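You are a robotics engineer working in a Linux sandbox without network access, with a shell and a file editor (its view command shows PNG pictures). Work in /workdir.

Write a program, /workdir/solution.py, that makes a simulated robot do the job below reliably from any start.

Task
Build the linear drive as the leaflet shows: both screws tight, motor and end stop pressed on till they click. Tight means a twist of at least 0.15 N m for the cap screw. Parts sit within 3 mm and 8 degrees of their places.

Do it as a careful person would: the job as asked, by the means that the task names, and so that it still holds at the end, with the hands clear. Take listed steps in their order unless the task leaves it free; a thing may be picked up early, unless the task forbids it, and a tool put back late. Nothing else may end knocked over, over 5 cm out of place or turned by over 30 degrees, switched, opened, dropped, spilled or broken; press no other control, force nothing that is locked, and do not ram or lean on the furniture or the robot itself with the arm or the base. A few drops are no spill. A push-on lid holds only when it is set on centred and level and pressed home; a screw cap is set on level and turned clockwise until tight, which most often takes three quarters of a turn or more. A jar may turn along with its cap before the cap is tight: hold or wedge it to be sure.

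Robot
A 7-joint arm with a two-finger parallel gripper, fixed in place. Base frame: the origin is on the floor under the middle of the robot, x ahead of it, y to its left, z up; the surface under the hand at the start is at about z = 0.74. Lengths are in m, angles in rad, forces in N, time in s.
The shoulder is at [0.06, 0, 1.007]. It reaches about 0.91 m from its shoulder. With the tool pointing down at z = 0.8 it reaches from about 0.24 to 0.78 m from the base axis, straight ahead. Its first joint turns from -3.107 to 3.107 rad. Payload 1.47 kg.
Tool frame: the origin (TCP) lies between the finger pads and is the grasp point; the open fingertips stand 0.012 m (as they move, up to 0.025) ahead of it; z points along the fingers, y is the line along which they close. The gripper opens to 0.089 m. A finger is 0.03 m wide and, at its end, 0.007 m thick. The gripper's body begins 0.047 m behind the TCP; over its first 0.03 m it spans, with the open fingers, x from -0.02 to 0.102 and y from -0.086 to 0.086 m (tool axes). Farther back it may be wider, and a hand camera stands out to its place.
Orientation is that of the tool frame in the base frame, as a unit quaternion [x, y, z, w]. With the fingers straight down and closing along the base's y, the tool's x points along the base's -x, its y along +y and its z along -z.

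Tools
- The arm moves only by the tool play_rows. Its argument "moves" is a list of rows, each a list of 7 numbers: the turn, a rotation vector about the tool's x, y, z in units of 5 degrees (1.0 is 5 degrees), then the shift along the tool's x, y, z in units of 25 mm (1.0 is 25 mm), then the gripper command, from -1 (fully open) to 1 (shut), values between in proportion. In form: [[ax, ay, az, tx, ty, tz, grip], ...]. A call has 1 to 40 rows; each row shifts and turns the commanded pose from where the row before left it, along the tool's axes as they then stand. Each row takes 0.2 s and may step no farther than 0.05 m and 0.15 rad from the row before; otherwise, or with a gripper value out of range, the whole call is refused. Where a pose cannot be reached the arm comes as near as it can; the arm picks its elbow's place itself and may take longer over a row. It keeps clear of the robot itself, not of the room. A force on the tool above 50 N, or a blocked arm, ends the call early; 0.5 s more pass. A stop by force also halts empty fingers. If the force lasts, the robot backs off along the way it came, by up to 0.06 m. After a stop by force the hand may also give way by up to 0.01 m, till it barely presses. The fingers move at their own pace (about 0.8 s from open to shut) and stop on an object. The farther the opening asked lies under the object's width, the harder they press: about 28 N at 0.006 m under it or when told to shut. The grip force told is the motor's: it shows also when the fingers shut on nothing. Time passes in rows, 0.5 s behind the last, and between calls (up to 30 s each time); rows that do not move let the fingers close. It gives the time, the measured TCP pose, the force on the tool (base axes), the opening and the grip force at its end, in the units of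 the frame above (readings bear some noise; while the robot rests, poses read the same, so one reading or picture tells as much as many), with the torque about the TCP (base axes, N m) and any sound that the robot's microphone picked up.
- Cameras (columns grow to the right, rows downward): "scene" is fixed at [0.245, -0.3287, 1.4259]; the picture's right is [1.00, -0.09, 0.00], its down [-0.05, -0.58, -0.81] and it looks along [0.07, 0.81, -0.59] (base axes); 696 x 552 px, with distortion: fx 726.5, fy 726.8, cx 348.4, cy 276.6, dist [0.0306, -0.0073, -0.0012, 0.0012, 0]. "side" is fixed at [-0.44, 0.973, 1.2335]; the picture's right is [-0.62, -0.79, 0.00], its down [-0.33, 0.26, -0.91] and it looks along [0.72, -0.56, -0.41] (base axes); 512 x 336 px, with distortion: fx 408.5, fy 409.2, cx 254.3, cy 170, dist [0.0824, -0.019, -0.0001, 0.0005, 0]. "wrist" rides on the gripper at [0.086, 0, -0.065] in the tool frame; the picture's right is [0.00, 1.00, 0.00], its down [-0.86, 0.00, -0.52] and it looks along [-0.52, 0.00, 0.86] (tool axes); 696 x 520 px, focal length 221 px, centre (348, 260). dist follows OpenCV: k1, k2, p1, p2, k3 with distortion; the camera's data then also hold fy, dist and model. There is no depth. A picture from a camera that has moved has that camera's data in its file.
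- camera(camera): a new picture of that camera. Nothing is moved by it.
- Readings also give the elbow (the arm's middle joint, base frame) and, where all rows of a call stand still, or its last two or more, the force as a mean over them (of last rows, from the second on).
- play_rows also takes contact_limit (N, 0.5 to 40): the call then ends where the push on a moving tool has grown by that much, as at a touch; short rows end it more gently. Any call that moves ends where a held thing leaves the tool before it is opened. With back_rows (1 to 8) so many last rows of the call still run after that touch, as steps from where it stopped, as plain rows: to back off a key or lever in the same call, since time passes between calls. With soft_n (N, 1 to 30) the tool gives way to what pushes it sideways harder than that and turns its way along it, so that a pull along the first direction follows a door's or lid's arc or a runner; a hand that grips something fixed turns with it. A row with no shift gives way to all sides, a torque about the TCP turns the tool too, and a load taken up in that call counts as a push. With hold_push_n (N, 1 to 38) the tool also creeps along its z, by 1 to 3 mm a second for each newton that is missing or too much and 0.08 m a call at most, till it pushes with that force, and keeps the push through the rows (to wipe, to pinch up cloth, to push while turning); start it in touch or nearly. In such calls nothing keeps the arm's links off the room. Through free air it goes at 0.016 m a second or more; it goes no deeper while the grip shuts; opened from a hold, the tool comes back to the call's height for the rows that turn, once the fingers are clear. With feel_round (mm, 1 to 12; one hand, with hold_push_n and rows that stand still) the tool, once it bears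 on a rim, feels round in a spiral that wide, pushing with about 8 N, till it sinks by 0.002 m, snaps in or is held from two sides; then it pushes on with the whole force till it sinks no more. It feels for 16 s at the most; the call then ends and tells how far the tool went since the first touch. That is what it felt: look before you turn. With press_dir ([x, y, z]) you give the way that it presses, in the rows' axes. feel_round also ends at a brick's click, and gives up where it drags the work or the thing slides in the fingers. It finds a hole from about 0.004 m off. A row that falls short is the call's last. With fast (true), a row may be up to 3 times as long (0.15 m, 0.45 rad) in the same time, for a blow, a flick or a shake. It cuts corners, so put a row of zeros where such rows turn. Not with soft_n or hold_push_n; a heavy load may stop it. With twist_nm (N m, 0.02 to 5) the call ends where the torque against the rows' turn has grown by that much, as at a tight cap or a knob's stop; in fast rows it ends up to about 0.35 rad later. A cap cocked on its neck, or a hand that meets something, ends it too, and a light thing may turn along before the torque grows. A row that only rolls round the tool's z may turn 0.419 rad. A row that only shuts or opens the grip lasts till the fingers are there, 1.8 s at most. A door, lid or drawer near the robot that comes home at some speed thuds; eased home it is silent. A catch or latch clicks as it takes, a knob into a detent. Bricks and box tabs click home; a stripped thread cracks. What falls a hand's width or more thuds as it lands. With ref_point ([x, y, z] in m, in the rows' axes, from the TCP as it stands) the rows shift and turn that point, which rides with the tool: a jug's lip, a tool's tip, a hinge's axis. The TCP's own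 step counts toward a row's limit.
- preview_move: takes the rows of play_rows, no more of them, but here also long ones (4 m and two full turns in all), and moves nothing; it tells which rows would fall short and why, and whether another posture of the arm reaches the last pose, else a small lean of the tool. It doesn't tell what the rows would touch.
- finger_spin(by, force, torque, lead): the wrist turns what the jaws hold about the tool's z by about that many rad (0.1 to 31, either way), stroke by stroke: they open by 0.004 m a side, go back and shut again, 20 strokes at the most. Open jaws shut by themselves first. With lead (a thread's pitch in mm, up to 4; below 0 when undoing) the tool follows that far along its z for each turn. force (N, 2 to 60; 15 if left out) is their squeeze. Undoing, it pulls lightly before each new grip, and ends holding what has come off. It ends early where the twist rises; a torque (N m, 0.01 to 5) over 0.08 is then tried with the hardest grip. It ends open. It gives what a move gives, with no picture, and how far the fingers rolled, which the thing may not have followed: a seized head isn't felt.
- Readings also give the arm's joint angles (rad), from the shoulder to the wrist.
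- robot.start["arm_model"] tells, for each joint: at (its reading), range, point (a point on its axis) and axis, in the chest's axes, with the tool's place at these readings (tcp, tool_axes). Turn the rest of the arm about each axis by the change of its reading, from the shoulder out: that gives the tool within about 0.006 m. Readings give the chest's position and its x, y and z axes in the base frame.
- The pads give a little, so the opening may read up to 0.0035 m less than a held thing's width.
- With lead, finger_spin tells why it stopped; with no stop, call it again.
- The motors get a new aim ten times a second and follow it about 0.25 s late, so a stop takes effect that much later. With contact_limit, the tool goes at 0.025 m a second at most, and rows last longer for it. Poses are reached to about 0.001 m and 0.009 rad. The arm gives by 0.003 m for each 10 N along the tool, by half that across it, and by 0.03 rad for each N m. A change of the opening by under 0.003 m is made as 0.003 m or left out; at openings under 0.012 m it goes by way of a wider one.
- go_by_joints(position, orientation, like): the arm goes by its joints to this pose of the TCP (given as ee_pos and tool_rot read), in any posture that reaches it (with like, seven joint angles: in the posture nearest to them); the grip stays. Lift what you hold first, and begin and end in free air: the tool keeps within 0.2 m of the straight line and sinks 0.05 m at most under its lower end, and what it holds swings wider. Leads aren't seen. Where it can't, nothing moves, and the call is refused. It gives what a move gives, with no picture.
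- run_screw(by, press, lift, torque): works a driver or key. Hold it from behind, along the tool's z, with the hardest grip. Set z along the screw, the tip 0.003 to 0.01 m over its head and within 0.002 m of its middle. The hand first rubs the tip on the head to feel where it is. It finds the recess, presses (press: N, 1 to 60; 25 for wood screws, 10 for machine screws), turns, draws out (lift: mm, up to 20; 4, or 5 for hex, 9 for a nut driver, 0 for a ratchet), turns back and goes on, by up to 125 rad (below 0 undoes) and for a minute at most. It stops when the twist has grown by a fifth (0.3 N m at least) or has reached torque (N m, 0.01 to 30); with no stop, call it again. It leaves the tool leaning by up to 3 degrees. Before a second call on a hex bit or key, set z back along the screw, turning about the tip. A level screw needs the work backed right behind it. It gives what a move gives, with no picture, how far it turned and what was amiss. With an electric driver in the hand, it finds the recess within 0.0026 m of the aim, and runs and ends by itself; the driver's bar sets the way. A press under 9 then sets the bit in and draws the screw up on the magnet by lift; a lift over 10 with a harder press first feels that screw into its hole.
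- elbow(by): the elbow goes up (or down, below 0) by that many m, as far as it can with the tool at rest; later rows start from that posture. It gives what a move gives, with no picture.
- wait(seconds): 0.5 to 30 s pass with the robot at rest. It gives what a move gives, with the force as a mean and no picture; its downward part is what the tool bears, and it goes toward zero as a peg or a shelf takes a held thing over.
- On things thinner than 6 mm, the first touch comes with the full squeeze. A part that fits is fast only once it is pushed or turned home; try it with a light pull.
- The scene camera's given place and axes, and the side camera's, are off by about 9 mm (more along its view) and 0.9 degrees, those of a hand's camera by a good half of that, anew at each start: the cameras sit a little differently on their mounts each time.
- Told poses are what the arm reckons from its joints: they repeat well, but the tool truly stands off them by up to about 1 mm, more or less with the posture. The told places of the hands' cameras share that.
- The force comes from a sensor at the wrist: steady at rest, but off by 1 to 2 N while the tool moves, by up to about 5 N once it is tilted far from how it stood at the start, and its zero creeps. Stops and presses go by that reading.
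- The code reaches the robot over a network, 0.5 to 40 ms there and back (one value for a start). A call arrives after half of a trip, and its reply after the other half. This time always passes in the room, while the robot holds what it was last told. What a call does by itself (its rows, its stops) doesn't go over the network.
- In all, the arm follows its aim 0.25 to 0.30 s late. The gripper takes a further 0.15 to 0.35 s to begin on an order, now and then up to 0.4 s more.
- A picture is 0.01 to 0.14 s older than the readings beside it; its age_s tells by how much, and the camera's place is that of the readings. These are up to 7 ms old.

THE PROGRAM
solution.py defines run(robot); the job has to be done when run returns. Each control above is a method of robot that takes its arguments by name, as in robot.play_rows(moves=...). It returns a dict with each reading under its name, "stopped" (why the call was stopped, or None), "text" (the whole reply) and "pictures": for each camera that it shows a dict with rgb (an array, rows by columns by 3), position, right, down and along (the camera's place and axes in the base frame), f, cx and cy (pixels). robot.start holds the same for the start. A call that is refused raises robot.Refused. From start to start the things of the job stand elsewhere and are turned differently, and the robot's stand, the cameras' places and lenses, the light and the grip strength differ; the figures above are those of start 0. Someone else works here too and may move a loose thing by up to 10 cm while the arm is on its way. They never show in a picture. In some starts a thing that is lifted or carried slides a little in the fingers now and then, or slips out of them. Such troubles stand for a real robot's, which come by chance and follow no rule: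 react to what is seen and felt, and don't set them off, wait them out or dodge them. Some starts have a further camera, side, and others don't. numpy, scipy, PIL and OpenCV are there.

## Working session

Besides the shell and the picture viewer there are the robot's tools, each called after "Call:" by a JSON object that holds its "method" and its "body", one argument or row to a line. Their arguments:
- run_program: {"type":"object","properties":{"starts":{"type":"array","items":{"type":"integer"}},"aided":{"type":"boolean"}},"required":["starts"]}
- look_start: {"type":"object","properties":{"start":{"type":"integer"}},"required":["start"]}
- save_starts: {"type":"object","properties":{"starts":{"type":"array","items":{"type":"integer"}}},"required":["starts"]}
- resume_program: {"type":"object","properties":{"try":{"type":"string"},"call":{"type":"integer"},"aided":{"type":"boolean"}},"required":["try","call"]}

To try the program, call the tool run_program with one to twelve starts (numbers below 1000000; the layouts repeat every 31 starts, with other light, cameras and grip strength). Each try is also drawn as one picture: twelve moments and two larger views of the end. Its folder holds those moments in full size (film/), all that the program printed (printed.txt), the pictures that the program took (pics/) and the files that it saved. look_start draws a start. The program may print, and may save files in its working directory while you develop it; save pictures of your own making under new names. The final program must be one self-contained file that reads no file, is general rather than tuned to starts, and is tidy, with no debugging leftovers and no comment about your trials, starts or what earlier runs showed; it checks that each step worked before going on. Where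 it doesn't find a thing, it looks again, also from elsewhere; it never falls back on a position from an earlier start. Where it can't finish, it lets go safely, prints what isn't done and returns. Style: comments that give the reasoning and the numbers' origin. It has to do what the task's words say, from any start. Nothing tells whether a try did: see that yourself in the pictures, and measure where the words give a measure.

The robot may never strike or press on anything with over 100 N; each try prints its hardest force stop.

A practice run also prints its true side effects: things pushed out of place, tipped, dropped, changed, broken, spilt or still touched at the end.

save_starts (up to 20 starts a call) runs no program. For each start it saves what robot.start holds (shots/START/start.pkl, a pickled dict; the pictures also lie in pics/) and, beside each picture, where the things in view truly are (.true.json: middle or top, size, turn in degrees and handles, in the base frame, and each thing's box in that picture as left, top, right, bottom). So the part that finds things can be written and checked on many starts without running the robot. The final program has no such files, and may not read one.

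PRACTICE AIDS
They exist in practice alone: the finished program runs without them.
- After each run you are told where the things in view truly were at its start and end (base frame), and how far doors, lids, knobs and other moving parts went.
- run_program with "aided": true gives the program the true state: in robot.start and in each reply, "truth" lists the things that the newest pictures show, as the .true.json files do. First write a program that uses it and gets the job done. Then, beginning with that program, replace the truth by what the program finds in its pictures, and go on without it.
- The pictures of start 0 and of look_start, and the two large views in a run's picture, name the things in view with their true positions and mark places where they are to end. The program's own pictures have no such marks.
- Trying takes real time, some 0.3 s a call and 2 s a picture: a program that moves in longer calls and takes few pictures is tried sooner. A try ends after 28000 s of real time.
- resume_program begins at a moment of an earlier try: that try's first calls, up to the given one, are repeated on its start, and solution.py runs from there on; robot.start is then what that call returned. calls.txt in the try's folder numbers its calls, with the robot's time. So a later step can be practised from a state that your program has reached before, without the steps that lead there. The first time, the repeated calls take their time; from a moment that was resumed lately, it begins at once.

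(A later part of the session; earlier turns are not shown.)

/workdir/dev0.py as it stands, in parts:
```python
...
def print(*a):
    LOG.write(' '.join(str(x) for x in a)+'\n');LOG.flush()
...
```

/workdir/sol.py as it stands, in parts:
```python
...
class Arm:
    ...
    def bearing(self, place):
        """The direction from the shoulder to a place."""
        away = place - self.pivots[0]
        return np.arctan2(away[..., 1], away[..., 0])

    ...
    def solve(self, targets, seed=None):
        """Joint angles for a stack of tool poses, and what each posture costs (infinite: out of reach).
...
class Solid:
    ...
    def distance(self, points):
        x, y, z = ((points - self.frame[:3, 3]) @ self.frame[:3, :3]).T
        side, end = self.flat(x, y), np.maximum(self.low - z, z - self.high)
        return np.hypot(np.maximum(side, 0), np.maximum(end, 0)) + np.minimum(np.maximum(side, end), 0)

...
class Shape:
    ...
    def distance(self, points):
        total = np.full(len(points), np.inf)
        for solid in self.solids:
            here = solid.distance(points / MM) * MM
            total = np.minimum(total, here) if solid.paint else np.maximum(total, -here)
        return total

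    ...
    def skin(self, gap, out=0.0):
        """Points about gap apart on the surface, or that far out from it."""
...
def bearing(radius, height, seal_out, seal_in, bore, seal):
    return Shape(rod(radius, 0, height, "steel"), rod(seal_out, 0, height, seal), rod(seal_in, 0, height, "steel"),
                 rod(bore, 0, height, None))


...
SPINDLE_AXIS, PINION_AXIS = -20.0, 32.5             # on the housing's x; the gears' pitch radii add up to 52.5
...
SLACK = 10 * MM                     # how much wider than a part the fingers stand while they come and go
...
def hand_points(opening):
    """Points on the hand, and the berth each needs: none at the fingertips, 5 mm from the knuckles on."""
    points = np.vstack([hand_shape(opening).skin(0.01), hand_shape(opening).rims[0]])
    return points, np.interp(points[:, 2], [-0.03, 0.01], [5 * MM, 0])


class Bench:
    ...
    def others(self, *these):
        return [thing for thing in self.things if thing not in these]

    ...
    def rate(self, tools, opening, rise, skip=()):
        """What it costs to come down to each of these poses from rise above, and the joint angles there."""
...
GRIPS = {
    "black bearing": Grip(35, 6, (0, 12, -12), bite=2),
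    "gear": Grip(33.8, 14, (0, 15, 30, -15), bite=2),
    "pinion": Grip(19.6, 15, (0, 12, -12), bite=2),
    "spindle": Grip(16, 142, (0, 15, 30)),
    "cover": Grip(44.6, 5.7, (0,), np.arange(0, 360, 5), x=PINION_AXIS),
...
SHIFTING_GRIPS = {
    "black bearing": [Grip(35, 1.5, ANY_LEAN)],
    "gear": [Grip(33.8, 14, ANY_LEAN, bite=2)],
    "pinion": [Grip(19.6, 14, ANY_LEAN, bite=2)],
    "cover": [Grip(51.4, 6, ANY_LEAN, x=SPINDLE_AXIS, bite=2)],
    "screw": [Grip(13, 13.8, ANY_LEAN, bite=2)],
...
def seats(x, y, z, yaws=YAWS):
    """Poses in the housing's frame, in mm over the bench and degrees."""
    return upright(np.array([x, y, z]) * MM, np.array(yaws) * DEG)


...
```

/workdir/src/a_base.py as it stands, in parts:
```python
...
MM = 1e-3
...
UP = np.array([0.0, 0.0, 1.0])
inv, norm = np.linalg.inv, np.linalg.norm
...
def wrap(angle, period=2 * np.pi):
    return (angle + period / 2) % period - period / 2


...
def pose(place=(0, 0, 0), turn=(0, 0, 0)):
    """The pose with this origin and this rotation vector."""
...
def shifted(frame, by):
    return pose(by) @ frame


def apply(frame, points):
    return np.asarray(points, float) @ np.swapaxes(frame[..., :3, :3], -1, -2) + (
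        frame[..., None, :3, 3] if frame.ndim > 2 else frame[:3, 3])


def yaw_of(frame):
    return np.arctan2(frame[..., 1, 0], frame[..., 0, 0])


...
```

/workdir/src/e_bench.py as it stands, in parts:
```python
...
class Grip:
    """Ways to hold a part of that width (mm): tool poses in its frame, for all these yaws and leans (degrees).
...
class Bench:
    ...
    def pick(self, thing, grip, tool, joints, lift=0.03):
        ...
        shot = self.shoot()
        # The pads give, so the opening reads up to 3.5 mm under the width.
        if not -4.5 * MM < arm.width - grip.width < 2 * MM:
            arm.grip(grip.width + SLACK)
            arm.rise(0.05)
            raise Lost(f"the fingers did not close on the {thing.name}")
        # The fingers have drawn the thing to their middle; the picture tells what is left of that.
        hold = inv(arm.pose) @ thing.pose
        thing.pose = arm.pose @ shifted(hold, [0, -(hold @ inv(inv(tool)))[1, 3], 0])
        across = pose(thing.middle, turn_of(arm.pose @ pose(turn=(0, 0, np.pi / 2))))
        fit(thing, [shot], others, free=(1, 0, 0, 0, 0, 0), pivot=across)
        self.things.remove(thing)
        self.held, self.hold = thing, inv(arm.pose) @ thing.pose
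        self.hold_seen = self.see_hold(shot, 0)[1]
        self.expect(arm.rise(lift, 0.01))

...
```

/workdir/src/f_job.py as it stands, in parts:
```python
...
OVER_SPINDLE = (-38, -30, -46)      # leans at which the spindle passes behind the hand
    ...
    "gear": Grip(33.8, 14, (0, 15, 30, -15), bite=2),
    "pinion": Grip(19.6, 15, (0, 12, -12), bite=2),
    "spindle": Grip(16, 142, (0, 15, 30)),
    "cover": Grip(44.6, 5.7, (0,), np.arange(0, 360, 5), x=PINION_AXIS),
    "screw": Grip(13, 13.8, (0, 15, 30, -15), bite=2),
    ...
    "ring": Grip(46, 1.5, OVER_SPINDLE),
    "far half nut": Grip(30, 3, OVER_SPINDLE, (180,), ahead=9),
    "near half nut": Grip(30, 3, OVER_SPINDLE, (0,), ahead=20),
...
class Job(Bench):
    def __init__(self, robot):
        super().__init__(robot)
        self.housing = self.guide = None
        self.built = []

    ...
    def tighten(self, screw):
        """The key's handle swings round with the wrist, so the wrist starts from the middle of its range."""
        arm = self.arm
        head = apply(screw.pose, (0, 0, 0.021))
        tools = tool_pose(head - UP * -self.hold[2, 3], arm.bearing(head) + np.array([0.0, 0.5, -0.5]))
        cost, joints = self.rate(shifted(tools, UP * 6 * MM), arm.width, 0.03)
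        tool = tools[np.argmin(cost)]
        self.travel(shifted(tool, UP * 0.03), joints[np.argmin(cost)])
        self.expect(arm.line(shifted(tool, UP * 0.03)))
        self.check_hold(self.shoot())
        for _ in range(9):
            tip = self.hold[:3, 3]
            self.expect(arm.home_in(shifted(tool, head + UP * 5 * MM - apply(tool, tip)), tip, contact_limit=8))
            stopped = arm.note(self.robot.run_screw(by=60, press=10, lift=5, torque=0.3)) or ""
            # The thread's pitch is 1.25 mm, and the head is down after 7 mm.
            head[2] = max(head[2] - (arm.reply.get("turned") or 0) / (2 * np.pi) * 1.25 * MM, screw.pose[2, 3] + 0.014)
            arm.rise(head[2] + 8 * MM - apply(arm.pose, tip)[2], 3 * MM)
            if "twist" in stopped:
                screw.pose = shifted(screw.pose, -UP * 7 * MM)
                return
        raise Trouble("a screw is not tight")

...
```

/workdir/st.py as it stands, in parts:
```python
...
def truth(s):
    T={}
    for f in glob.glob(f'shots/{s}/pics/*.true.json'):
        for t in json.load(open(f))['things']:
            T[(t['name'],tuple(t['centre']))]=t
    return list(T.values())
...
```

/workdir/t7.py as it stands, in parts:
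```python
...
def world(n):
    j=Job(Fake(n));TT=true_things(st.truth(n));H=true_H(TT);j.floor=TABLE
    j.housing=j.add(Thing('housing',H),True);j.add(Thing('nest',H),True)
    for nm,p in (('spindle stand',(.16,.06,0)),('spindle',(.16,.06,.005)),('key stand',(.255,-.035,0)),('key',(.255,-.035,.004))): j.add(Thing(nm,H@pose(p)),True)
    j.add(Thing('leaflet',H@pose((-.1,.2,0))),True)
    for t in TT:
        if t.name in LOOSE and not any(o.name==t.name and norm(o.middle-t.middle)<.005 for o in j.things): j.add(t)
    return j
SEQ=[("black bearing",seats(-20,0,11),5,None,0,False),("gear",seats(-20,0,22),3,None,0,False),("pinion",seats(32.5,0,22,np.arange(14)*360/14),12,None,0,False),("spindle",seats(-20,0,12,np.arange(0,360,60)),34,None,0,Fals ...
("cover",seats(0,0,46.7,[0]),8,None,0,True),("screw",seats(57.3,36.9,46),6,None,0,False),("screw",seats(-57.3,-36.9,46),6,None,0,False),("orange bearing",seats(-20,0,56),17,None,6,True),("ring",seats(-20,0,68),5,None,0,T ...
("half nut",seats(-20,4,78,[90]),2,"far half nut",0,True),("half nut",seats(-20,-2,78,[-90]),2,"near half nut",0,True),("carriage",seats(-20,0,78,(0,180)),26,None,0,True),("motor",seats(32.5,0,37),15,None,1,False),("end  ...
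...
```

```bash
cd /workdir; cat t7.py; cat dev.py; cat build.py; cat vz.py; cat st.py; cat rec.py
```

```text
# offline feasibility of the plans on the true layouts
from vz import *
import sys,time
class Fake:
    def __init__(s,n): s.start=st.start(n)
def world(n):
    j=Job(Fake(n));TT=true_things(st.truth(n));H=true_H(TT);j.floor=TABLE
    j.housing=j.add(Thing('housing',H),True);j.add(Thing('nest',H),True)
    for nm,p in (('spindle stand',(.16,.06,0)),('spindle',(.16,.06,.005)),('key stand',(.255,-.035,0)),('key',(.255,-.035,.004))): j.add(Thing(nm,H@pose(p)),True)
    j.add(Thing('leaflet',H@pose((-.1,.2,0))),True)
    for t in TT:
        if t.name in LOOSE and not any(o.name==t.name and norm(o.middle-t.middle)<.005 for o in j.things): j.add(t)
    return j
SEQ=[("black bearing",seats(-20,0,11),5,None,0,False),("gear",seats(-20,0,22),3,None,0,False),("pinion",seats(32.5,0,22,np.arange(14)*360/14),12,None,0,False),("spindle",seats(-20,0,12,np.arange(0,360,60)),34,None,0,False),
("cover",seats(0,0,46.7,[0]),8,None,0,True),("screw",seats(57.3,36.9,46),6,None,0,False),("screw",seats(-57.3,-36.9,46),6,None,0,False),("orange bearing",seats(-20,0,56),17,None,6,True),("ring",seats(-20,0,68),5,None,0,True),
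("half nut",seats(-20,4,78,[90]),2,"far half nut",0,True),("half nut",seats(-20,-2,78,[-90]),2,"near half nut",0,True),("carriage",seats(-20,0,78,(0,180)),26,None,0,True),("motor",seats(32.5,0,37),15,None,1,False),("end stop",seats(-20,0,179),13,None,10,True)]
if __name__=='__main__':
  for n in eval(sys.argv[1]):
    j=world(n);out=[];t0=time.time()
    key=j.the('key');out.append('key:%s'%('ok' if j.plan(key,GRIPS['key'],key.pose[None],.055) else 'NO'))
    for name,places,entry,g,short,thr in SEQ:
        grip=GRIPS[g or name];rise=max((200 if thr else 67)*MM-places[0,2,3],(entry+12)*MM)
        goals=shifted(j.housing.pose@places,UP*short*MM);loose=[t for t in j.things if t.name==name and t not in j.built]
        if not loose: t=j.add(Thing(name,goals[0]));j.built.append(t);out.append(name[:4]+':-');continue
        plans=[(t,j.plan(t,grip,goals,rise)) for t in loose];t,p=next((x for x in plans if x[1]),plans[0])
        put=j.rate(goals[:,None]@grip.tools,grip.width+SLACK,rise,[t])[0].min()
        if p: r=''
        else: r='S' if any(np.isfinite(j.rate(t.pose@o.tools,o.width+SLACK,.05,[t])[0]).any() for o in SHIFTING_GRIPS.get(name,())) else 'NOPICK'
        out.append('%s:%s%.1f'%(name[:4],r,put));t.pose=j.housing.pose@places[0];j.built.append(t)
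    print(n,*out,'%.0fs'%(time.time()-t0),flush=True)
# ---- dev wrapper (appended by build.py)
import os as _os, pickle as _pk, time as _tm, builtins as _bi
_LOG = open('log.txt', 'w') if 'runs' in _os.getcwd() else None
np.set_printoptions(precision=4, suppress=True, linewidth=200)
def log(*a):
    _bi.print(*a, file=_LOG, flush=True)
class Rec:
    def __init__(s, r):
        s.r = r; s.start = r.start; s.Refused = r.Refused; s.n = 0; s.last = r.start; s.f = open('rec.pkl', 'wb'); s.tag = ''; s.truth = {}
        _pk.dump(dict(n=0, name='start', kw={}, out={k: v for k, v in r.start.items() if k != 'pictures'}), s.f)
    def __getattr__(s, name):
        def call(**kw):
            t = _tm.time(); out = getattr(s.r, name)(**kw); s.n += 1
            o = {k: v for k, v in out.items() if k != 'pictures'}
            o['pictures'] = {c: {k: v for k, v in p.items() if k != 'rgb'} for c, p in (out.get('pictures') or {}).items()}
            if name == 'camera': s.seen = out.get('truth')
            else: s.last = o; o.pop('truth', None)
            _pk.dump(dict(n=s.n, name=name, kw=kw, out=o, real=_tm.time() - t, tag=s.tag, last=s.last), s.f); s.f.flush()
            return out
        return call
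import sys,glob
src=''.join(open(f).read() for f in sorted(glob.glob('/workdir/src/*.py')))
open('/workdir/sol.py','w').write(src)
extra=''.join(open('/workdir/'+f).read() for f in sys.argv[1:])
open('/workdir/solution.py','w').write(src+('\n\n'+extra if extra else ''))
import numpy as np,cv2,pickle,rec,mont,st
from sol import *
np.set_printoptions(precision=3,suppress=True,linewidth=200)
MOUNT = pose((0.086, 0, -0.065), turn_of(np.array([[0, -0.8557, -0.5174], [1, 0, 0], [0, -0.5174, 0.8557]])))
NAMES={'small black ball bearing':'black bearing','white gear wheel':'gear','brass pinion':'pinion','short threaded spindle':'spindle','blue housing cover':'cover','large orange ball bearing':'orange bearing','red buffer ring':'ring','bronze half nut':'half nut','green nut carriage':'carriage','cap screw':'screw','yellow end stop':'end stop','black motor':'motor','gear housing':'housing','tee handled hex key':'key'}
def true_things(T):
    out=[]
    for t in T:
        n=NAMES.get(t['name'])
        if not n: continue
        p=upright([*t['centre'][:2],t['foot_top_z'][0]],np.radians(t['yaw']))
        if n=='housing': p=p@pose([0,0,-.005])
        if n=='half nut': p=p@pose([-.0075,0,0])
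        out.append(Thing(n,p));out[-1].t=t
    return out
def mkshot(p,rd,mount=MOUNT):
    R=np.c_[p['right'],p['down'],p['along']]@MOUNT[:3,:3].T
    c=pose(rd['ee_pos'],turn_of(R))
    return Shot(p,c,mount,[Thing('hand',c,hand_shape(round(rd['gripper_width']*1000)))])
def survey(s,mount=MOUNT,tag=None,run='021'): return [mkshot(rec.pic(l),l['last'],mount) for l in rec.shots(f'{run}_start{s}',tag)]
def oldmount(s):
    c=np.load(f'cal{s}.npy');return pose([.0862,0,-.0644],turn_of(MOUNT))@pose(c[:3],c[3:])
def geoshots(mount): 
    out=[]
    for l in pickle.load(open('geo.pkl','rb')): s=mkshot(l['pic'],l['rd'],mount);s.tag=l['tag'];out.append(s)
    return out
def overlay(shot,things,others=(),focus=None,size=400,half=None,dots=True):
    f=focus or things[0]
    c=shot.project(f.middle);h=half or np.abs(shot.project(apply(f.pose,np.vstack(f.shape.hulls)))-c).max()*1.2+3
    k=size/(2*h);A=np.array([[k,0,size/2-k*c[0]],[0,k,size/2-k*c[1]]])
    im=cv2.warpAffine(np.uint8(np.clip(255*(shot.image[...,::-1]/255)**.7,0,255)),A,(size,size),flags=cv2.INTER_CUBIC)
    if dots:
      for t in things:
        e=Edges(shot,t,[o for o in list(others)+list(things) if o is not t])
        for u in e.lay(t.pose)[0]@A[:,:2].T+A[:,2]: cv2.circle(im,(round(u[0]*4),round(u[1]*4)),4,(255,0,255),-1,cv2.LINE_AA,2)
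    return im
def best(shots,t,n,others=()):
    sc=[]
    for s in shots:
        e=Edges(s,t,others);p=s.project(t.middle)
        sc.append(len(e.points)/max(norm(s.camera[:3,3]-t.middle),.12)**1.5*(((p>25)&(p<s.bounds-25)).all()))
    return [shots[i] for i in np.argsort(sc)[::-1][:n]]
def fixed(p):
    return Shot(p,pose(p['position'],turn_of(np.c_[p['right'],p['down'],p['along']])),np.eye(4))
def true_H(TT):
    for n,off in (('housing',(0,0,0)),('spindle',(.16,.06,.005)),('key',(.255,-.035,.004))):
        for t in TT:
            if t.name==n: return t.pose@pose(-np.array(off))
pal=np.array([(120,160,120),(70,100,70),(255,255,255),(0,0,0),(130,130,130),(255,0,0),(255,150,100),(0,255,0),(0,0,255),(0,128,255),(0,255,255),(0,110,160),(255,0,255)],np.uint8)
import cv2,numpy as np,json,pickle,glob
def truth(s):
    T={}
    for f in glob.glob(f'shots/{s}/pics/*.true.json'):
        for t in json.load(open(f))['things']:
            T[(t['name'],tuple(t['centre']))]=t
    return list(T.values())
def start(s): return pickle.load(open(f'shots/{s}/start.pkl','rb'))
import pickle,cv2,numpy as np,glob,os
np.set_printoptions(precision=4,suppress=True,linewidth=200)
def load(d):
    L=[];f=open(f'/workdir/runs/{d}/rec.pkl','rb')
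    try:
        while 1: L.append(pickle.load(f))
    except (EOFError,pickle.UnpicklingError): pass
    files=sorted(glob.glob(f'/workdir/runs/{d}/pics/*.png'),key=lambda f:int(os.path.basename(f).split('_')[0]));files=[f for f in files if int(os.path.basename(f).split('_')[0])>0]
    cams=[l for l in L if l['name']=='camera']
    for l,f in zip(cams[::-1],files[::-1]): l['file']=f
    return L
def shots(d,tag=None): return [l for l in load(d) if l['name']=='camera' and (tag is None or l['tag'].startswith(tag))]
def pic(l):
    p=dict(next(iter(l['out']['pictures'].values())));p['rgb']=cv2.imread(l['file'])[...,::-1].copy();return p
```

View /workdir/start0/pics/000_scene.png

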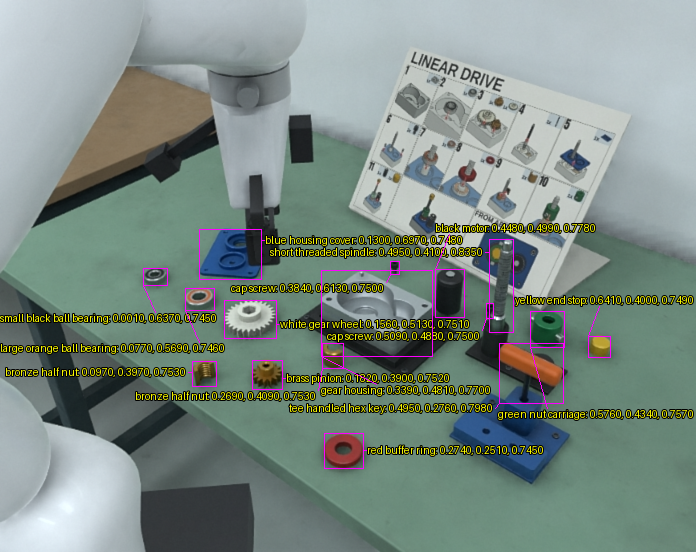

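```bash
cd /workdir && python build.py && cat > t8.py <<'E'
from t7 import *
j=world(0)
for name,places,entry,g,short,thr in SEQ:
    grip=GRIPS[g or name];rise=max((200 if thr else 67)*MM-places[0,2,3],(entry+12)*MM)
    goals=shifted(j.housing.pose@places,UP*short*MM);t=[t for t in j.things if t.name==name and t not in j.built][0]
    if name in('pinion','cover'):
        tools=(goals[:1,None]@grip.tools)[0]
        for k in range(0,len(tools),3 if name=='pinion' else 2):
            tool=tools[k];pts,berth=hand_points(round((grip.width+SLACK)/MM))
            res=[]
            for h in np.linspace(0,rise,8):
                P=apply(shifted(tool,UP*h),pts)
                for o in j.others(t):
                    d=distance([o],P,.035)-berth;i=d.argmin();res.append((d[i],o.name,h,pts[i],berth[i]))
            m=min(res,key=lambda r:r[0]);print(name,round(np.degrees(yaw_of(inv(j.housing.pose)@tool))),'%.1f'%(m[0]*1e3),m[1],'%.3f'%m[2],m[3]*1e3,'%.1f'%(m[4]*1e3), j.arm.solve(tool[None])[1])
    t.pose=j.housing.pose@places[0];j.built.append(t)
E
python t8.py
```

```text
pinion 0 -0.2 housing 0.000 [-10.333  27.999  15.661] 0.0 [0.]
pinion 15 -0.2 housing 0.000 [-10.333  27.999  15.661] 0.0 [0.]
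pinion 30 -0.2 housing 0.000 [-10.333  27.999  15.661] 0.0 [0.]
pinion 45 -0.2 housing 0.000 [-10.333  27.999  15.661] 0.0 [0.]
pinion 60 -0.2 housing 0.000 [-10.333  27.999  15.661] 0.0 [0.]
pinion 75 -0.2 housing 0.000 [-10.333  27.999  15.661] 0.0 [0.]
pinion 90 -0.2 housing 0.000 [-10.333  27.999  15.661] 0.0 [0.]
pinion 105 -0.2 housing 0.000 [-10.333  27.999  15.661] 0.0 [0.]
pinion 120 -0.2 housing 0.000 [-10.333  27.999  15.661] 0.0 [0.]
pinion 135 -0.2 housing 0.000 [-10.333  27.999  15.661] 0.0 [0.]
pinion 150 -0.2 housing 0.000 [-10.333  27.999  15.661] 0.0 [0.]
pinion 165 -0.2 housing 0.000 [-10.333  27.999  15.661] 0.0 [0.]
pinion 180 -0.2 housing 0.000 [-10.333  27.999  15.661] 0.0 [0.]
pinion -165 -0.2 housing 0.000 [-10.333  27.999  15.661] 0.0 [0.]
pinion -150 -0.2 housing 0.000 [-10.333  27.999  15.661] 0.0 [0.]
pinion -135 -0.2 housing 0.000 [-10.333  27.999  15.661] 0.0 [0.]
pinion -120 -0.2 housing 0.000 [-15.498 -26.131  15.661] 0.0 [0.]
pinion -105 -0.2 housing 0.000 [-15.498 -26.131  15.661] 0.0 [0.349]
pinion -90 -0.2 housing 0.000 [-15.498 -26.131  15.661] 0.0 [1.092]
pinion -75 -0.2 housing 0.000 [-15.498 -26.131  15.661] 0.0 [1.471]
pinion -60 -0.2 housing 0.000 [-15.498 -26.131  15.661] 0.0 [0.765]
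pinion -45 -0.2 housing 0.000 [ 9.667 27.999 15.661] 0.0 [0.013]
pinion -30 -0.2 housing 0.000 [ 9.667 27.999 15.661] 0.0 [0.]
pinion -15 -0.2 housing 0.000 [-10.333  27.999  15.661] 0.0 [0.]
cover 0 -10.8 spindle 0.000 [-50.333   0.231 -88.   ] 5.0 [0.]
cover 10 -11.5 spindle 0.000 [-50.333  -9.769 -88.   ] 5.0 [0.]
cover 20 -10.8 spindle 0.000 [-50.333 -16.    -88.005] 5.0 [0.]
cover 30 -4.4 spindle 0.000 [-36.882 -27.046 -85.   ] 5.0 [0.]
cover 40 -7.9 spindle 0.000 [-35.506 -31.755 -93.333] 5.0 [0.]
cover 50 -10.4 spindle 0.000 [-31.299 -39.26  -85.   ] 5.0 [0.]
cover 60 -11.6 spindle 0.000 [-24.816 -45.496 -85.   ] 5.0 [0.]
cover 70 -11.8 spindle 0.000 [-16.775 -49.528 -85.   ] 5.0 [0.]
cover 80 -11.7 spindle 0.000 [-10.114 -50.945 -47.   ] 5.0 [0.]
cover 90 -11.5 spindle 0.000 [ -0.333 -51.    -93.333] 5.0 [0.]
cover 100 -12.1 spindle 0.000 [  9.667 -51.    -83.333] 5.0 [0.]
cover 110 -11.6 spindle 0.000 [ 19.185 -48.631 -93.333] 5.0 [0.]
cover 120 -11.7 spindle 0.000 [ 25.425 -46.428 -83.333] 5.0 [0.]
cover 130 -10.0 spindle 0.000 [ 32.605 -37.419 -85.   ] 5.0 [0.]
cover 140 -7.6 spindle 0.000 [ 34.783 -33.469 -85.   ] 5.0 [0.]
cover 150 -4.7 spindle 0.000 [ 37.253 -24.82  -85.   ] 5.0 [0.]
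cover 160 -3.0 spindle 0.000 [  49.667  -10.    -113.333] 5.0 [0.]
cover 170 -8.1 spindle 0.000 [  51.531   -9.769 -105.886] 5.0 [0.]
cover 180 -8.1 spindle 0.000 [  51.531    0.231 -105.886] 5.0 [0.]
cover -170 -8.1 spindle 0.000 [  51.531    9.995 -105.886] 5.0 [0.]
cover -160 -3.0 spindle 0.000 [  49.667   10.    -113.333] 5.0 [0.]
cover -150 -4.7 spindle 0.000 [ 37.253  24.82  -85.   ] 5.0 [0.]
cover -140 -7.8 spindle 0.000 [ 35.194  32.534 -93.333] 5.0 [0.]
cover -130 -10.0 spindle 0.000 [ 32.605  37.419 -85.   ] 5.0 [0.]
cover -120 -11.5 spindle 0.000 [ 25.271  46.619 -83.333] 5.0 [0.]
cover -110 -11.8 spindle 0.000 [ 19.028  48.697 -93.333] 5.0 [0.109]
cover -100 -12.1 spindle 0.000 [  9.667  51.    -83.333] 5.0 [0.664]
cover -90 -11.5 spindle 0.000 [ -0.333  51.    -93.333] 5.0 [1.185]
cover -80 -11.7 spindle 0.000 [-10.114  50.945 -47.   ] 5.0 [1.642]
cover -70 -11.8 spindle 0.000 [-16.775  49.528 -85.   ] 5.0 [1.337]
cover -60 -11.6 spindle 0.000 [-24.816  45.496 -85.   ] 5.0 [0.839]
cover -50 -10.4 spindle 0.000 [-31.299  39.26  -85.   ] 5.0 [0.287]
cover -40 -7.9 spindle 0.000 [-35.313  32.245 -93.333] 5.0 [0.]
cover -30 -4.4 spindle 0.000 [-36.882  27.046 -85.   ] 5.0 [0.]
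cover -20 -10.8 spindle 0.000 [-50.333  16.    -93.333] 5.0 [0.]
cover -10 -11.2 spindle 0.000 [-50.333  10.231 -88.   ] 5.0 [0.]
```

```bash
cd /workdir && python - <<'E'
import st,json
for t in st.truth(7):
    if t['name'] in('cap screw','bronze half nut','black motor','blue housing cover'): print(t)
E
ls runs/021_start7; head -c 1500 runs/021_start7/calls.txt; ls x*.py; cat x19.py 2>/dev/null | head -50
```

```text
{'name': 'blue housing cover', 'centre': [0.161, 0.746, 0.748], 'size': [0.136, 0.096, 0.016], 'yaw': -39.0, 'tilt': 0, 'foot_top_z': [0.74, 0.756], 'box': [130, 238, 230, 321]}
{'name': 'bronze half nut', 'centre': [0.257, 0.403, 0.753], 'size': [0.015, 0.03, 0.026], 'yaw': 1.0, 'tilt': 0, 'foot_top_z': [0.74, 0.766], 'box': [392, 310, 412, 328]}
{'name': 'bronze half nut', 'centre': [0.047, 0.463, 0.753], 'size': [0.015, 0.03, 0.026], 'yaw': 136.0, 'tilt': 0, 'foot_top_z': [0.74, 0.766], 'box': [299, 411, 313, 433]}
{'name': 'cap screw', 'centre': [0.212, 0.378, 0.75], 'size': [0.013, 0.013, 0.021], 'yaw': -176.0, 'tilt': 0, 'foot_top_z': [0.74, 0.761], 'box': [400, 345, 410, 354]}
{'name': 'cap screw', 'centre': [0.409, 0.467, 0.745], 'size': [0.013, 0.013, 0.021], 'yaw': 170.0, 'tilt': 75, 'foot_top_z': [0.735, 0.756], 'box': [400, 216, 413, 225]}
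{'name': 'black motor', 'centre': [0.57, 0.495, 0.778], 'size': [0.037, 0.037, 0.076], 'yaw': -78.0, 'tilt': 0, 'foot_top_z': [0.74, 0.816], 'box': [421, 105, 447, 143]}
calls.txt
film
film.png
log.txt
pics
printed.txt
rec.pkl
solution.py
1 2.0 s play_rows
2 3.7 s go_by_joints
3 4.5 s play_rows
4 4.5 s camera
5 6.9 s go_by_joints
6 7.7 s play_rows
7 7.7 s camera
8 9.8 s go_by_joints
9 11.4 s play_rows
10 11.4 s camera
11 13.9 s go_by_joints
12 14.6 s play_rows
13 14.6 s camera
14 17.8 s go_by_joints
15 18.5 s play_rows
16 18.5 s camera
17 21.7 s go_by_joints
18 22.4 s play_rows
19 22.4 s camera
20 24.9 s go_by_joints
21 25.6 s play_rows
22 25.7 s camera
23 27.1 s go_by_joints
24 27.9 s play_rows
25 27.9 s camera
26 30.5 s go_by_joints
27 31.2 s play_rows
28 31.3 s camera
29 33.9 s go_by_joints
30 34.7 s play_rows
31 34.7 s camera
32 36.7 s play_rows
33 40.3 s go_by_joints
34 41.1 s play_rows
35 41.1 s camera
36 44.8 s go_by_joints
37 45.5 s play_rows
38 45.6 s camera
x1.py
```

```bash
cd /workdir && python - <<'E'
import re
def sub(f,a,b):
    s=open('src/'+f).read();assert a in s,a;open('src/'+f,'w').write(s.replace(a,b))
sub('f_job.py','"pinion": Grip(19.6, 15, (0, 12, -12), bite=2)','"pinion": Grip(19.6, 17, (0, 12, -12), bite=2)')
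sub('f_job.py','Grip(44.6, 5.7, (0,), np.arange(0, 360, 5), x=PINION_AXIS)','Grip(44.6, 5.7, (0,), (-37, 37), x=PINION_AXIS, ahead=25)')
sub('f_job.py','Grip(30, 3, OVER_SPINDLE, (180,), ahead=9)','Grip(30, 3, OVER_SPINDLE, (180,), ahead=9)')
sub('f_job.py','head - UP * -self.hold[2, 3]','head + UP * self.hold[2, 3]')
sub('f_job.py','self.housing = self.guide = None\n        self.built = []','self.housing = self.guide = None\n        self.built, self.overview = [], []')
sub('e_bench.py','(hold @ inv(inv(tool)))[1, 3]','(hold @ tool)[1, 3]')
E
python build.py && (python t7.py "range(0,31,2)" > v/t7a.txt & python t7.py "range(1,31,2)" > v/t7b.txt; wait); sort -n v/t7a.txt v/t7b.txt
```

```text
0 key:ok blac:0.9 gear:0.4 pini:0.3 spin:0.0 cove:0.2 scre:0.0 scre:0.1 oran:0.1 ring:0.0 half:0.2 half:0.1 carr:0.0 moto:0.0 end :0.0 14s
1 key:ok blac:0.9 gear:0.4 pini:0.3 spin:0.0 cove:0.2 scre:0.0 scre:0.1 oran:0.1 ring:0.0 half:0.2 half:0.1 carr:0.0 moto:0.0 end :0.0 14s
2 key:ok blac:0.9 gear:0.4 pini:0.3 spin:0.0 cove:0.2 scre:0.0 scre:0.1 oran:0.1 ring:0.0 half:0.2 half:0.1 carr:0.0 moto:0.0 end :0.0 13s
3 key:ok blac:0.9 gear:0.4 pini:0.3 spin:0.0 cove:0.2 scre:0.0 scre:0.1 oran:0.1 ring:0.0 half:S0.3 half:0.2 carr:0.0 moto:0.0 end :0.0 17s
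4 key:ok blac:0.9 gear:0.4 pini:0.3 spin:0.0 cove:0.2 scre:0.0 scre:0.1 oran:0.1 ring:0.0 half:0.2 half:0.1 carr:0.0 moto:0.0 end :0.0 12s
5 key:ok blac:0.9 gear:0.4 pini:0.3 spin:0.0 cove:0.2 scre:0.0 scre:0.1 oran:0.1 ring:0.0 half:0.2 half:0.1 carr:0.0 moto:0.0 end :0.0 13s
6 key:ok blac:0.9 gear:0.4 pini:0.3 spin:0.0 cove:0.2 scre:0.0 scre:0.1 oran:0.1 ring:0.0 half:Sinf half:1.4 carr:0.0 moto:0.0 end :0.0 13s
7 key:ok blac:0.9 gear:0.4 pini:0.3 spin:0.0 cove:S0.2 scre:0.0 scre:0.1 oran:0.1 ring:0.0 half:0.2 half:0.1 carr:0.0 moto:0.0 end :0.0 13s
8 key:ok blac:0.9 gear:0.4 pini:0.3 spin:0.0 cove:0.2 scre:0.0 scre:0.1 oran:0.1 ring:0.0 half:0.2 half:NOPICK0.1 carr:0.0 moto:0.0 end :0.0 13s
9 key:ok blac:0.9 gear:0.4 pini:0.3 spin:0.0 cove:0.2 scre:0.0 scre:0.1 oran:0.1 ring:0.0 half:0.2 half:0.1 carr:0.0 moto:0.0 end :0.0 13s
10 key:ok blac:0.9 gear:0.4 pini:0.3 spin:0.0 cove:S0.2 scre:0.0 scre:0.1 oran:0.1 ring:0.0 half:0.2 half:S0.1 carr:0.0 moto:0.0 end :0.0 15s
11 key:ok blac:0.9 gear:0.4 pini:0.3 spin:0.0 cove:0.2 scre:0.1 scre:S0.1 oran:0.1 ring:0.0 half:0.2 half:0.1 carr:0.0 moto:0.0 end :NOPICK0.0 11s
12 key:ok blac:0.9 gear:0.4 pini:0.3 spin:0.0 cove:S0.2 scre:0.0 scre:0.1 oran:0.1 ring:0.0 half:0.2 half:0.1 carr:0.0 moto:0.0 end :0.0 12s
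13 key:ok blac:0.9 gear:0.4 pini:0.3 spin:0.0 cove:0.2 scre:0.0 scre:0.1 oran:0.1 ring:0.0 half:0.2 half:NOPICK0.1 carr:0.0 moto:0.0 end :0.0 13s
14 key:ok blac:0.9 gear:0.4 pini:S0.3 spin:0.0 cove:S0.2 scre:0.1 scre:0.1 oran:0.1 ring:0.0 half:S0.2 half:S0.1 carr:0.0 moto:0.0 end :0.0 13s
15 key:ok blac:0.9 gear:0.4 pini:0.3 spin:0.0 cove:0.2 scre:0.0 scre:0.1 oran:0.1 ring:0.0 half:0.2 half:0.1 carr:0.0 moto:0.0 end :0.0 14s
16 key:ok blac:0.9 gear:0.4 pini:S0.3 spin:0.0 cove:0.2 scre:0.0 scre:0.1 oran:0.1 ring:0.0 half:0.2 half:0.1 carr:0.0 moto:0.0 end :0.0 13s
17 key:ok blac:0.9 gear:0.4 pini:0.3 spin:0.0 cove:S0.2 scre:0.0 scre:0.1 oran:0.1 ring:0.0 half:0.2 half:0.1 carr:0.0 moto:0.0 end :0.0 15s
18 key:ok blac:0.9 gear:0.4 pini:0.3 spin:0.0 cove:S0.2 scre:0.0 scre:0.1 oran:0.1 ring:0.0 half:0.2 half:0.1 carr:0.0 moto:0.0 end :0.0 14s
19 key:ok blac:0.9 gear:0.4 pini:0.3 spin:0.0 cove:S0.2 scre:0.0 scre:0.1 oran:0.1 ring:0.0 half:0.2 half:0.1 carr:0.0 moto:0.0 end :0.0 13s
20 key:ok blac:S0.9 gear:0.4 pini:0.3 spin:0.0 cove:S0.2 scre:0.0 scre:0.1 oran:0.1 ring:0.0 half:S0.2 half:S0.1 carr:0.0 moto:0.0 end :0.0 13s
21 key:ok blac:0.9 gear:0.4 pini:0.3 spin:0.0 cove:0.2 scre:0.0 scre:0.1 oran:0.1 ring:0.0 half:0.2 half:0.3 carr:0.0 moto:0.0 end :0.0 14s
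22 key:ok blac:0.9 gear:0.4 pini:0.3 spin:0.0 cove:S0.2 scre:0.0 scre:0.1 oran:0.1 ring:0.0 half:0.1 half:0.1 carr:0.0 moto:0.0 end :0.0 12s
23 key:ok blac:0.9 gear:0.4 pini:0.3 spin:0.0 cove:0.2 scre:0.0 scre:0.1 oran:0.1 ring:0.0 half:0.2 half:0.1 carr:0.0 moto:0.0 end :0.0 12s
24 key:ok blac:0.9 gear:0.4 pini:0.3 spin:0.0 cove:S0.2 scre:0.0 scre:0.1 oran:0.1 ring:0.0 half:0.2 half:S0.1 carr:0.1 moto:0.0 end :0.0 12s
25 key:ok blac:0.9 gear:0.4 pini:0.3 spin:0.0 cove:0.2 scre:0.0 scre:0.1 oran:0.1 ring:0.0 half:0.2 half:0.1 carr:0.0 moto:0.0 end :0.0 12s
26 key:ok blac:0.9 gear:0.4 pini:0.3 spin:0.0 cove:S0.2 scre:0.0 scre:0.1 oran:0.1 ring:0.0 half:0.2 half:0.1 carr:0.0 moto:0.0 end :0.0 12s
27 key:ok blac:0.9 gear:0.4 pini:0.3 spin:0.0 cove:0.2 scre:0.0 scre:0.1 oran:0.1 ring:0.0 half:0.2 half:0.1 carr:0.0 moto:0.0 end :0.0 11s
28 key:ok blac:0.9 gear:0.4 pini:S0.3 spin:0.0 cove:S0.2 scre:0.0 scre:0.1 oran:0.1 ring:0.0 half:0.2 half:0.1 carr:0.0 moto:0.0 end :0.0 11s
29 key:ok blac:0.9 gear:0.4 pini:0.3 spin:0.0 cove:S0.2 scre:0.0 scre:0.1 oran:0.1 ring:0.0 half:S0.2 half:NOPICK0.1 carr:0.0 moto:0.0 end :0.0 12s
30 key:ok blac:0.9 gear:0.4 pini:0.3 spin:0.0 cove:S0.2 scre:0.0 scre:0.1 oran:0.1 ring:0.0 half:S0.2 half:S0.1 carr:0.0 moto:0.0 end :0.0 12s
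```

```bash
cd /workdir && cat > t8.py <<'E'
from t7 import *
for n,nm in ((8,'half nut'),(13,'half nut'),(29,'half nut'),(11,'end stop'),(6,'housing'),(21,'housing')):
    j=world(n);H=j.housing.pose
    for t in j.things:
        if t.name==nm:
            print(n,nm,(inv(H)@t.pose)[:3,3],'r %.3f'%norm((t.middle-j.arm.pivots[0])[:2]),'yaw-bearing %.0f'%np.degrees(wrap(yaw_of(t.pose)-j.arm.bearing(t.middle))),
              sorted([(round(1e3*distance([o],apply(t.pose,t.shape.skin(.003)),.1).min()),o.name) for o in j.others(t)])[:3])
            for o in SHIFTING_GRIPS.get(nm,()):
                print('   reach',np.isfinite(j.arm.solve(t.pose@o.tools)[1]).sum(),'free',np.isfinite(j.rate(t.pose@o.tools,o.width+SLACK,.05,[t])[0]).sum(),len(o.tools))
j=world(6);H=j.housing.pose
for yaw in (-20,-10,0,10,20):
  g=Grip(30,3,OVER_SPINDLE,(yaw,),ahead=20)
  for h in (0,.06,.12):
    q,c=j.arm.solve(shifted(H@seats(-20,0,78,[-90])[0]@g.tools,UP*h));print(yaw,h,c,q[0])
E
python t8.py
```

```text
8 half nut [-0.041 -0.116  0.   ] r 0.442 yaw-bearing -84 [(40, 'nest'), (45, 'carriage'), (53, 'housing')]
   reach 10 free 10 10
   reach 10 free 8 10
8 half nut [ 0.165 -0.004  0.   ] r 0.538 yaw-bearing -134 [(20, 'key stand'), (21, 'spindle stand'), (26, 'motor')]
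   reach 10 free 0 10
   reach 10 free 0 10
13 half nut [-0.09  -0.171  0.   ] r 0.504 yaw-bearing 70 [(8, 'orange bearing'), (62, 'gear'), (94, 'nest')]
   reach 10 free 10 10
   reach 10 free 10 10
13 half nut [-0.011  0.145  0.   ] r 0.760 yaw-bearing -11 [(31, 'motor'), (40, 'leaflet'), (68, 'nest')]
   reach 4 free 0 10
   reach 0 free 0 10
29 half nut [0.148 0.007 0.   ] r 0.476 yaw-bearing 43 [(11, 'spindle stand'), (32, 'spindle'), (36, 'nest')]
   reach 10 free 0 10
   reach 10 free 1 10
29 half nut [0.116 0.218 0.   ] r 0.688 yaw-bearing 9 [(-1, 'leaflet'), (50, 'carriage'), (63, 'end stop')]
   reach 6 free 0 10
   reach 8 free 0 10
11 end stop [0.095 0.195 0.   ] r 0.832 yaw-bearing 49 [(-1, 'leaflet'), (48, 'screw'), (100, 'black bearing')]
   reach 8 free 0 120
6 housing [0. 0. 0.] r 0.470 yaw-bearing -90 [(0, 'nest'), (52, 'ring'), (64, 'spindle stand')]
21 housing [0. 0. 0.] r 0.473 yaw-bearing -96 [(0, 'nest'), (36, 'screw'), (57, 'half nut')]
-20 0 [0.022 0.012 0.041] [ 0.47   0.169  0.001  2.53   1.477 -0.469  2.377]
-20 0.06 [0.014 0.005 0.022] [ 0.029 -0.214  0.01   2.629 -1.172  0.254 -1.669]
-20 0.12 [0.006 0.002 0.02 ] [ 0.08  -0.367  0.015  2.62  -0.781  0.378 -2.035]
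-10 0 [0.04  0.012 0.059] [-0.061  0.002  0.     2.512 -2.01   0.077 -1.041]
-10 0.06 [0.067 0.002 0.04 ] [-0.076 -0.213  0.011  2.666 -1.156  0.072 -1.898]
-10 0.12 [0.196 0.217 0.357] [ 0.036 -0.39  -0.004  2.683 -0.585  0.234 -2.406]
0 0 [0.808 0.469   inf] [-0.317  0.053  0.265  2.392 -2.644 -0.042 -0.546]
0 0.06 [0.641 0.985 0.444] [ 0.005 -0.209 -0.119  2.736 -0.816 -0.067 -2.43 ]
0 0.12 [0.737 0.973 0.77 ] [ 0.365 -0.417 -0.397  2.694 -0.645  0.206 -2.605]
10 0 [0.051 0.01  1.108] [ 0.167  0.025 -0.004  2.46   2.265  0.01   0.868]
10 0.06 [0.266 0.404 0.053] [ 0.177 -0.208  0.012  2.691  1.065 -0.008  2.09 ]
10 0.12 [0.434 0.625 0.528] [-0.035 -0.396  0.112  2.7    0.526  0.199  2.567]
20 0 [0.016 0.012 0.049] [-0.349  0.122  0.003  2.613 -1.268 -0.425 -2.482]
20 0.06 [0.014 0.004 0.018] [ 0.11  -0.216 -0.012  2.647  1.179  0.164  1.766]
20 0.12 [0.005 0.002 0.197] [ 0.042 -0.381 -0.017  2.653  0.699  0.301  2.203]
```

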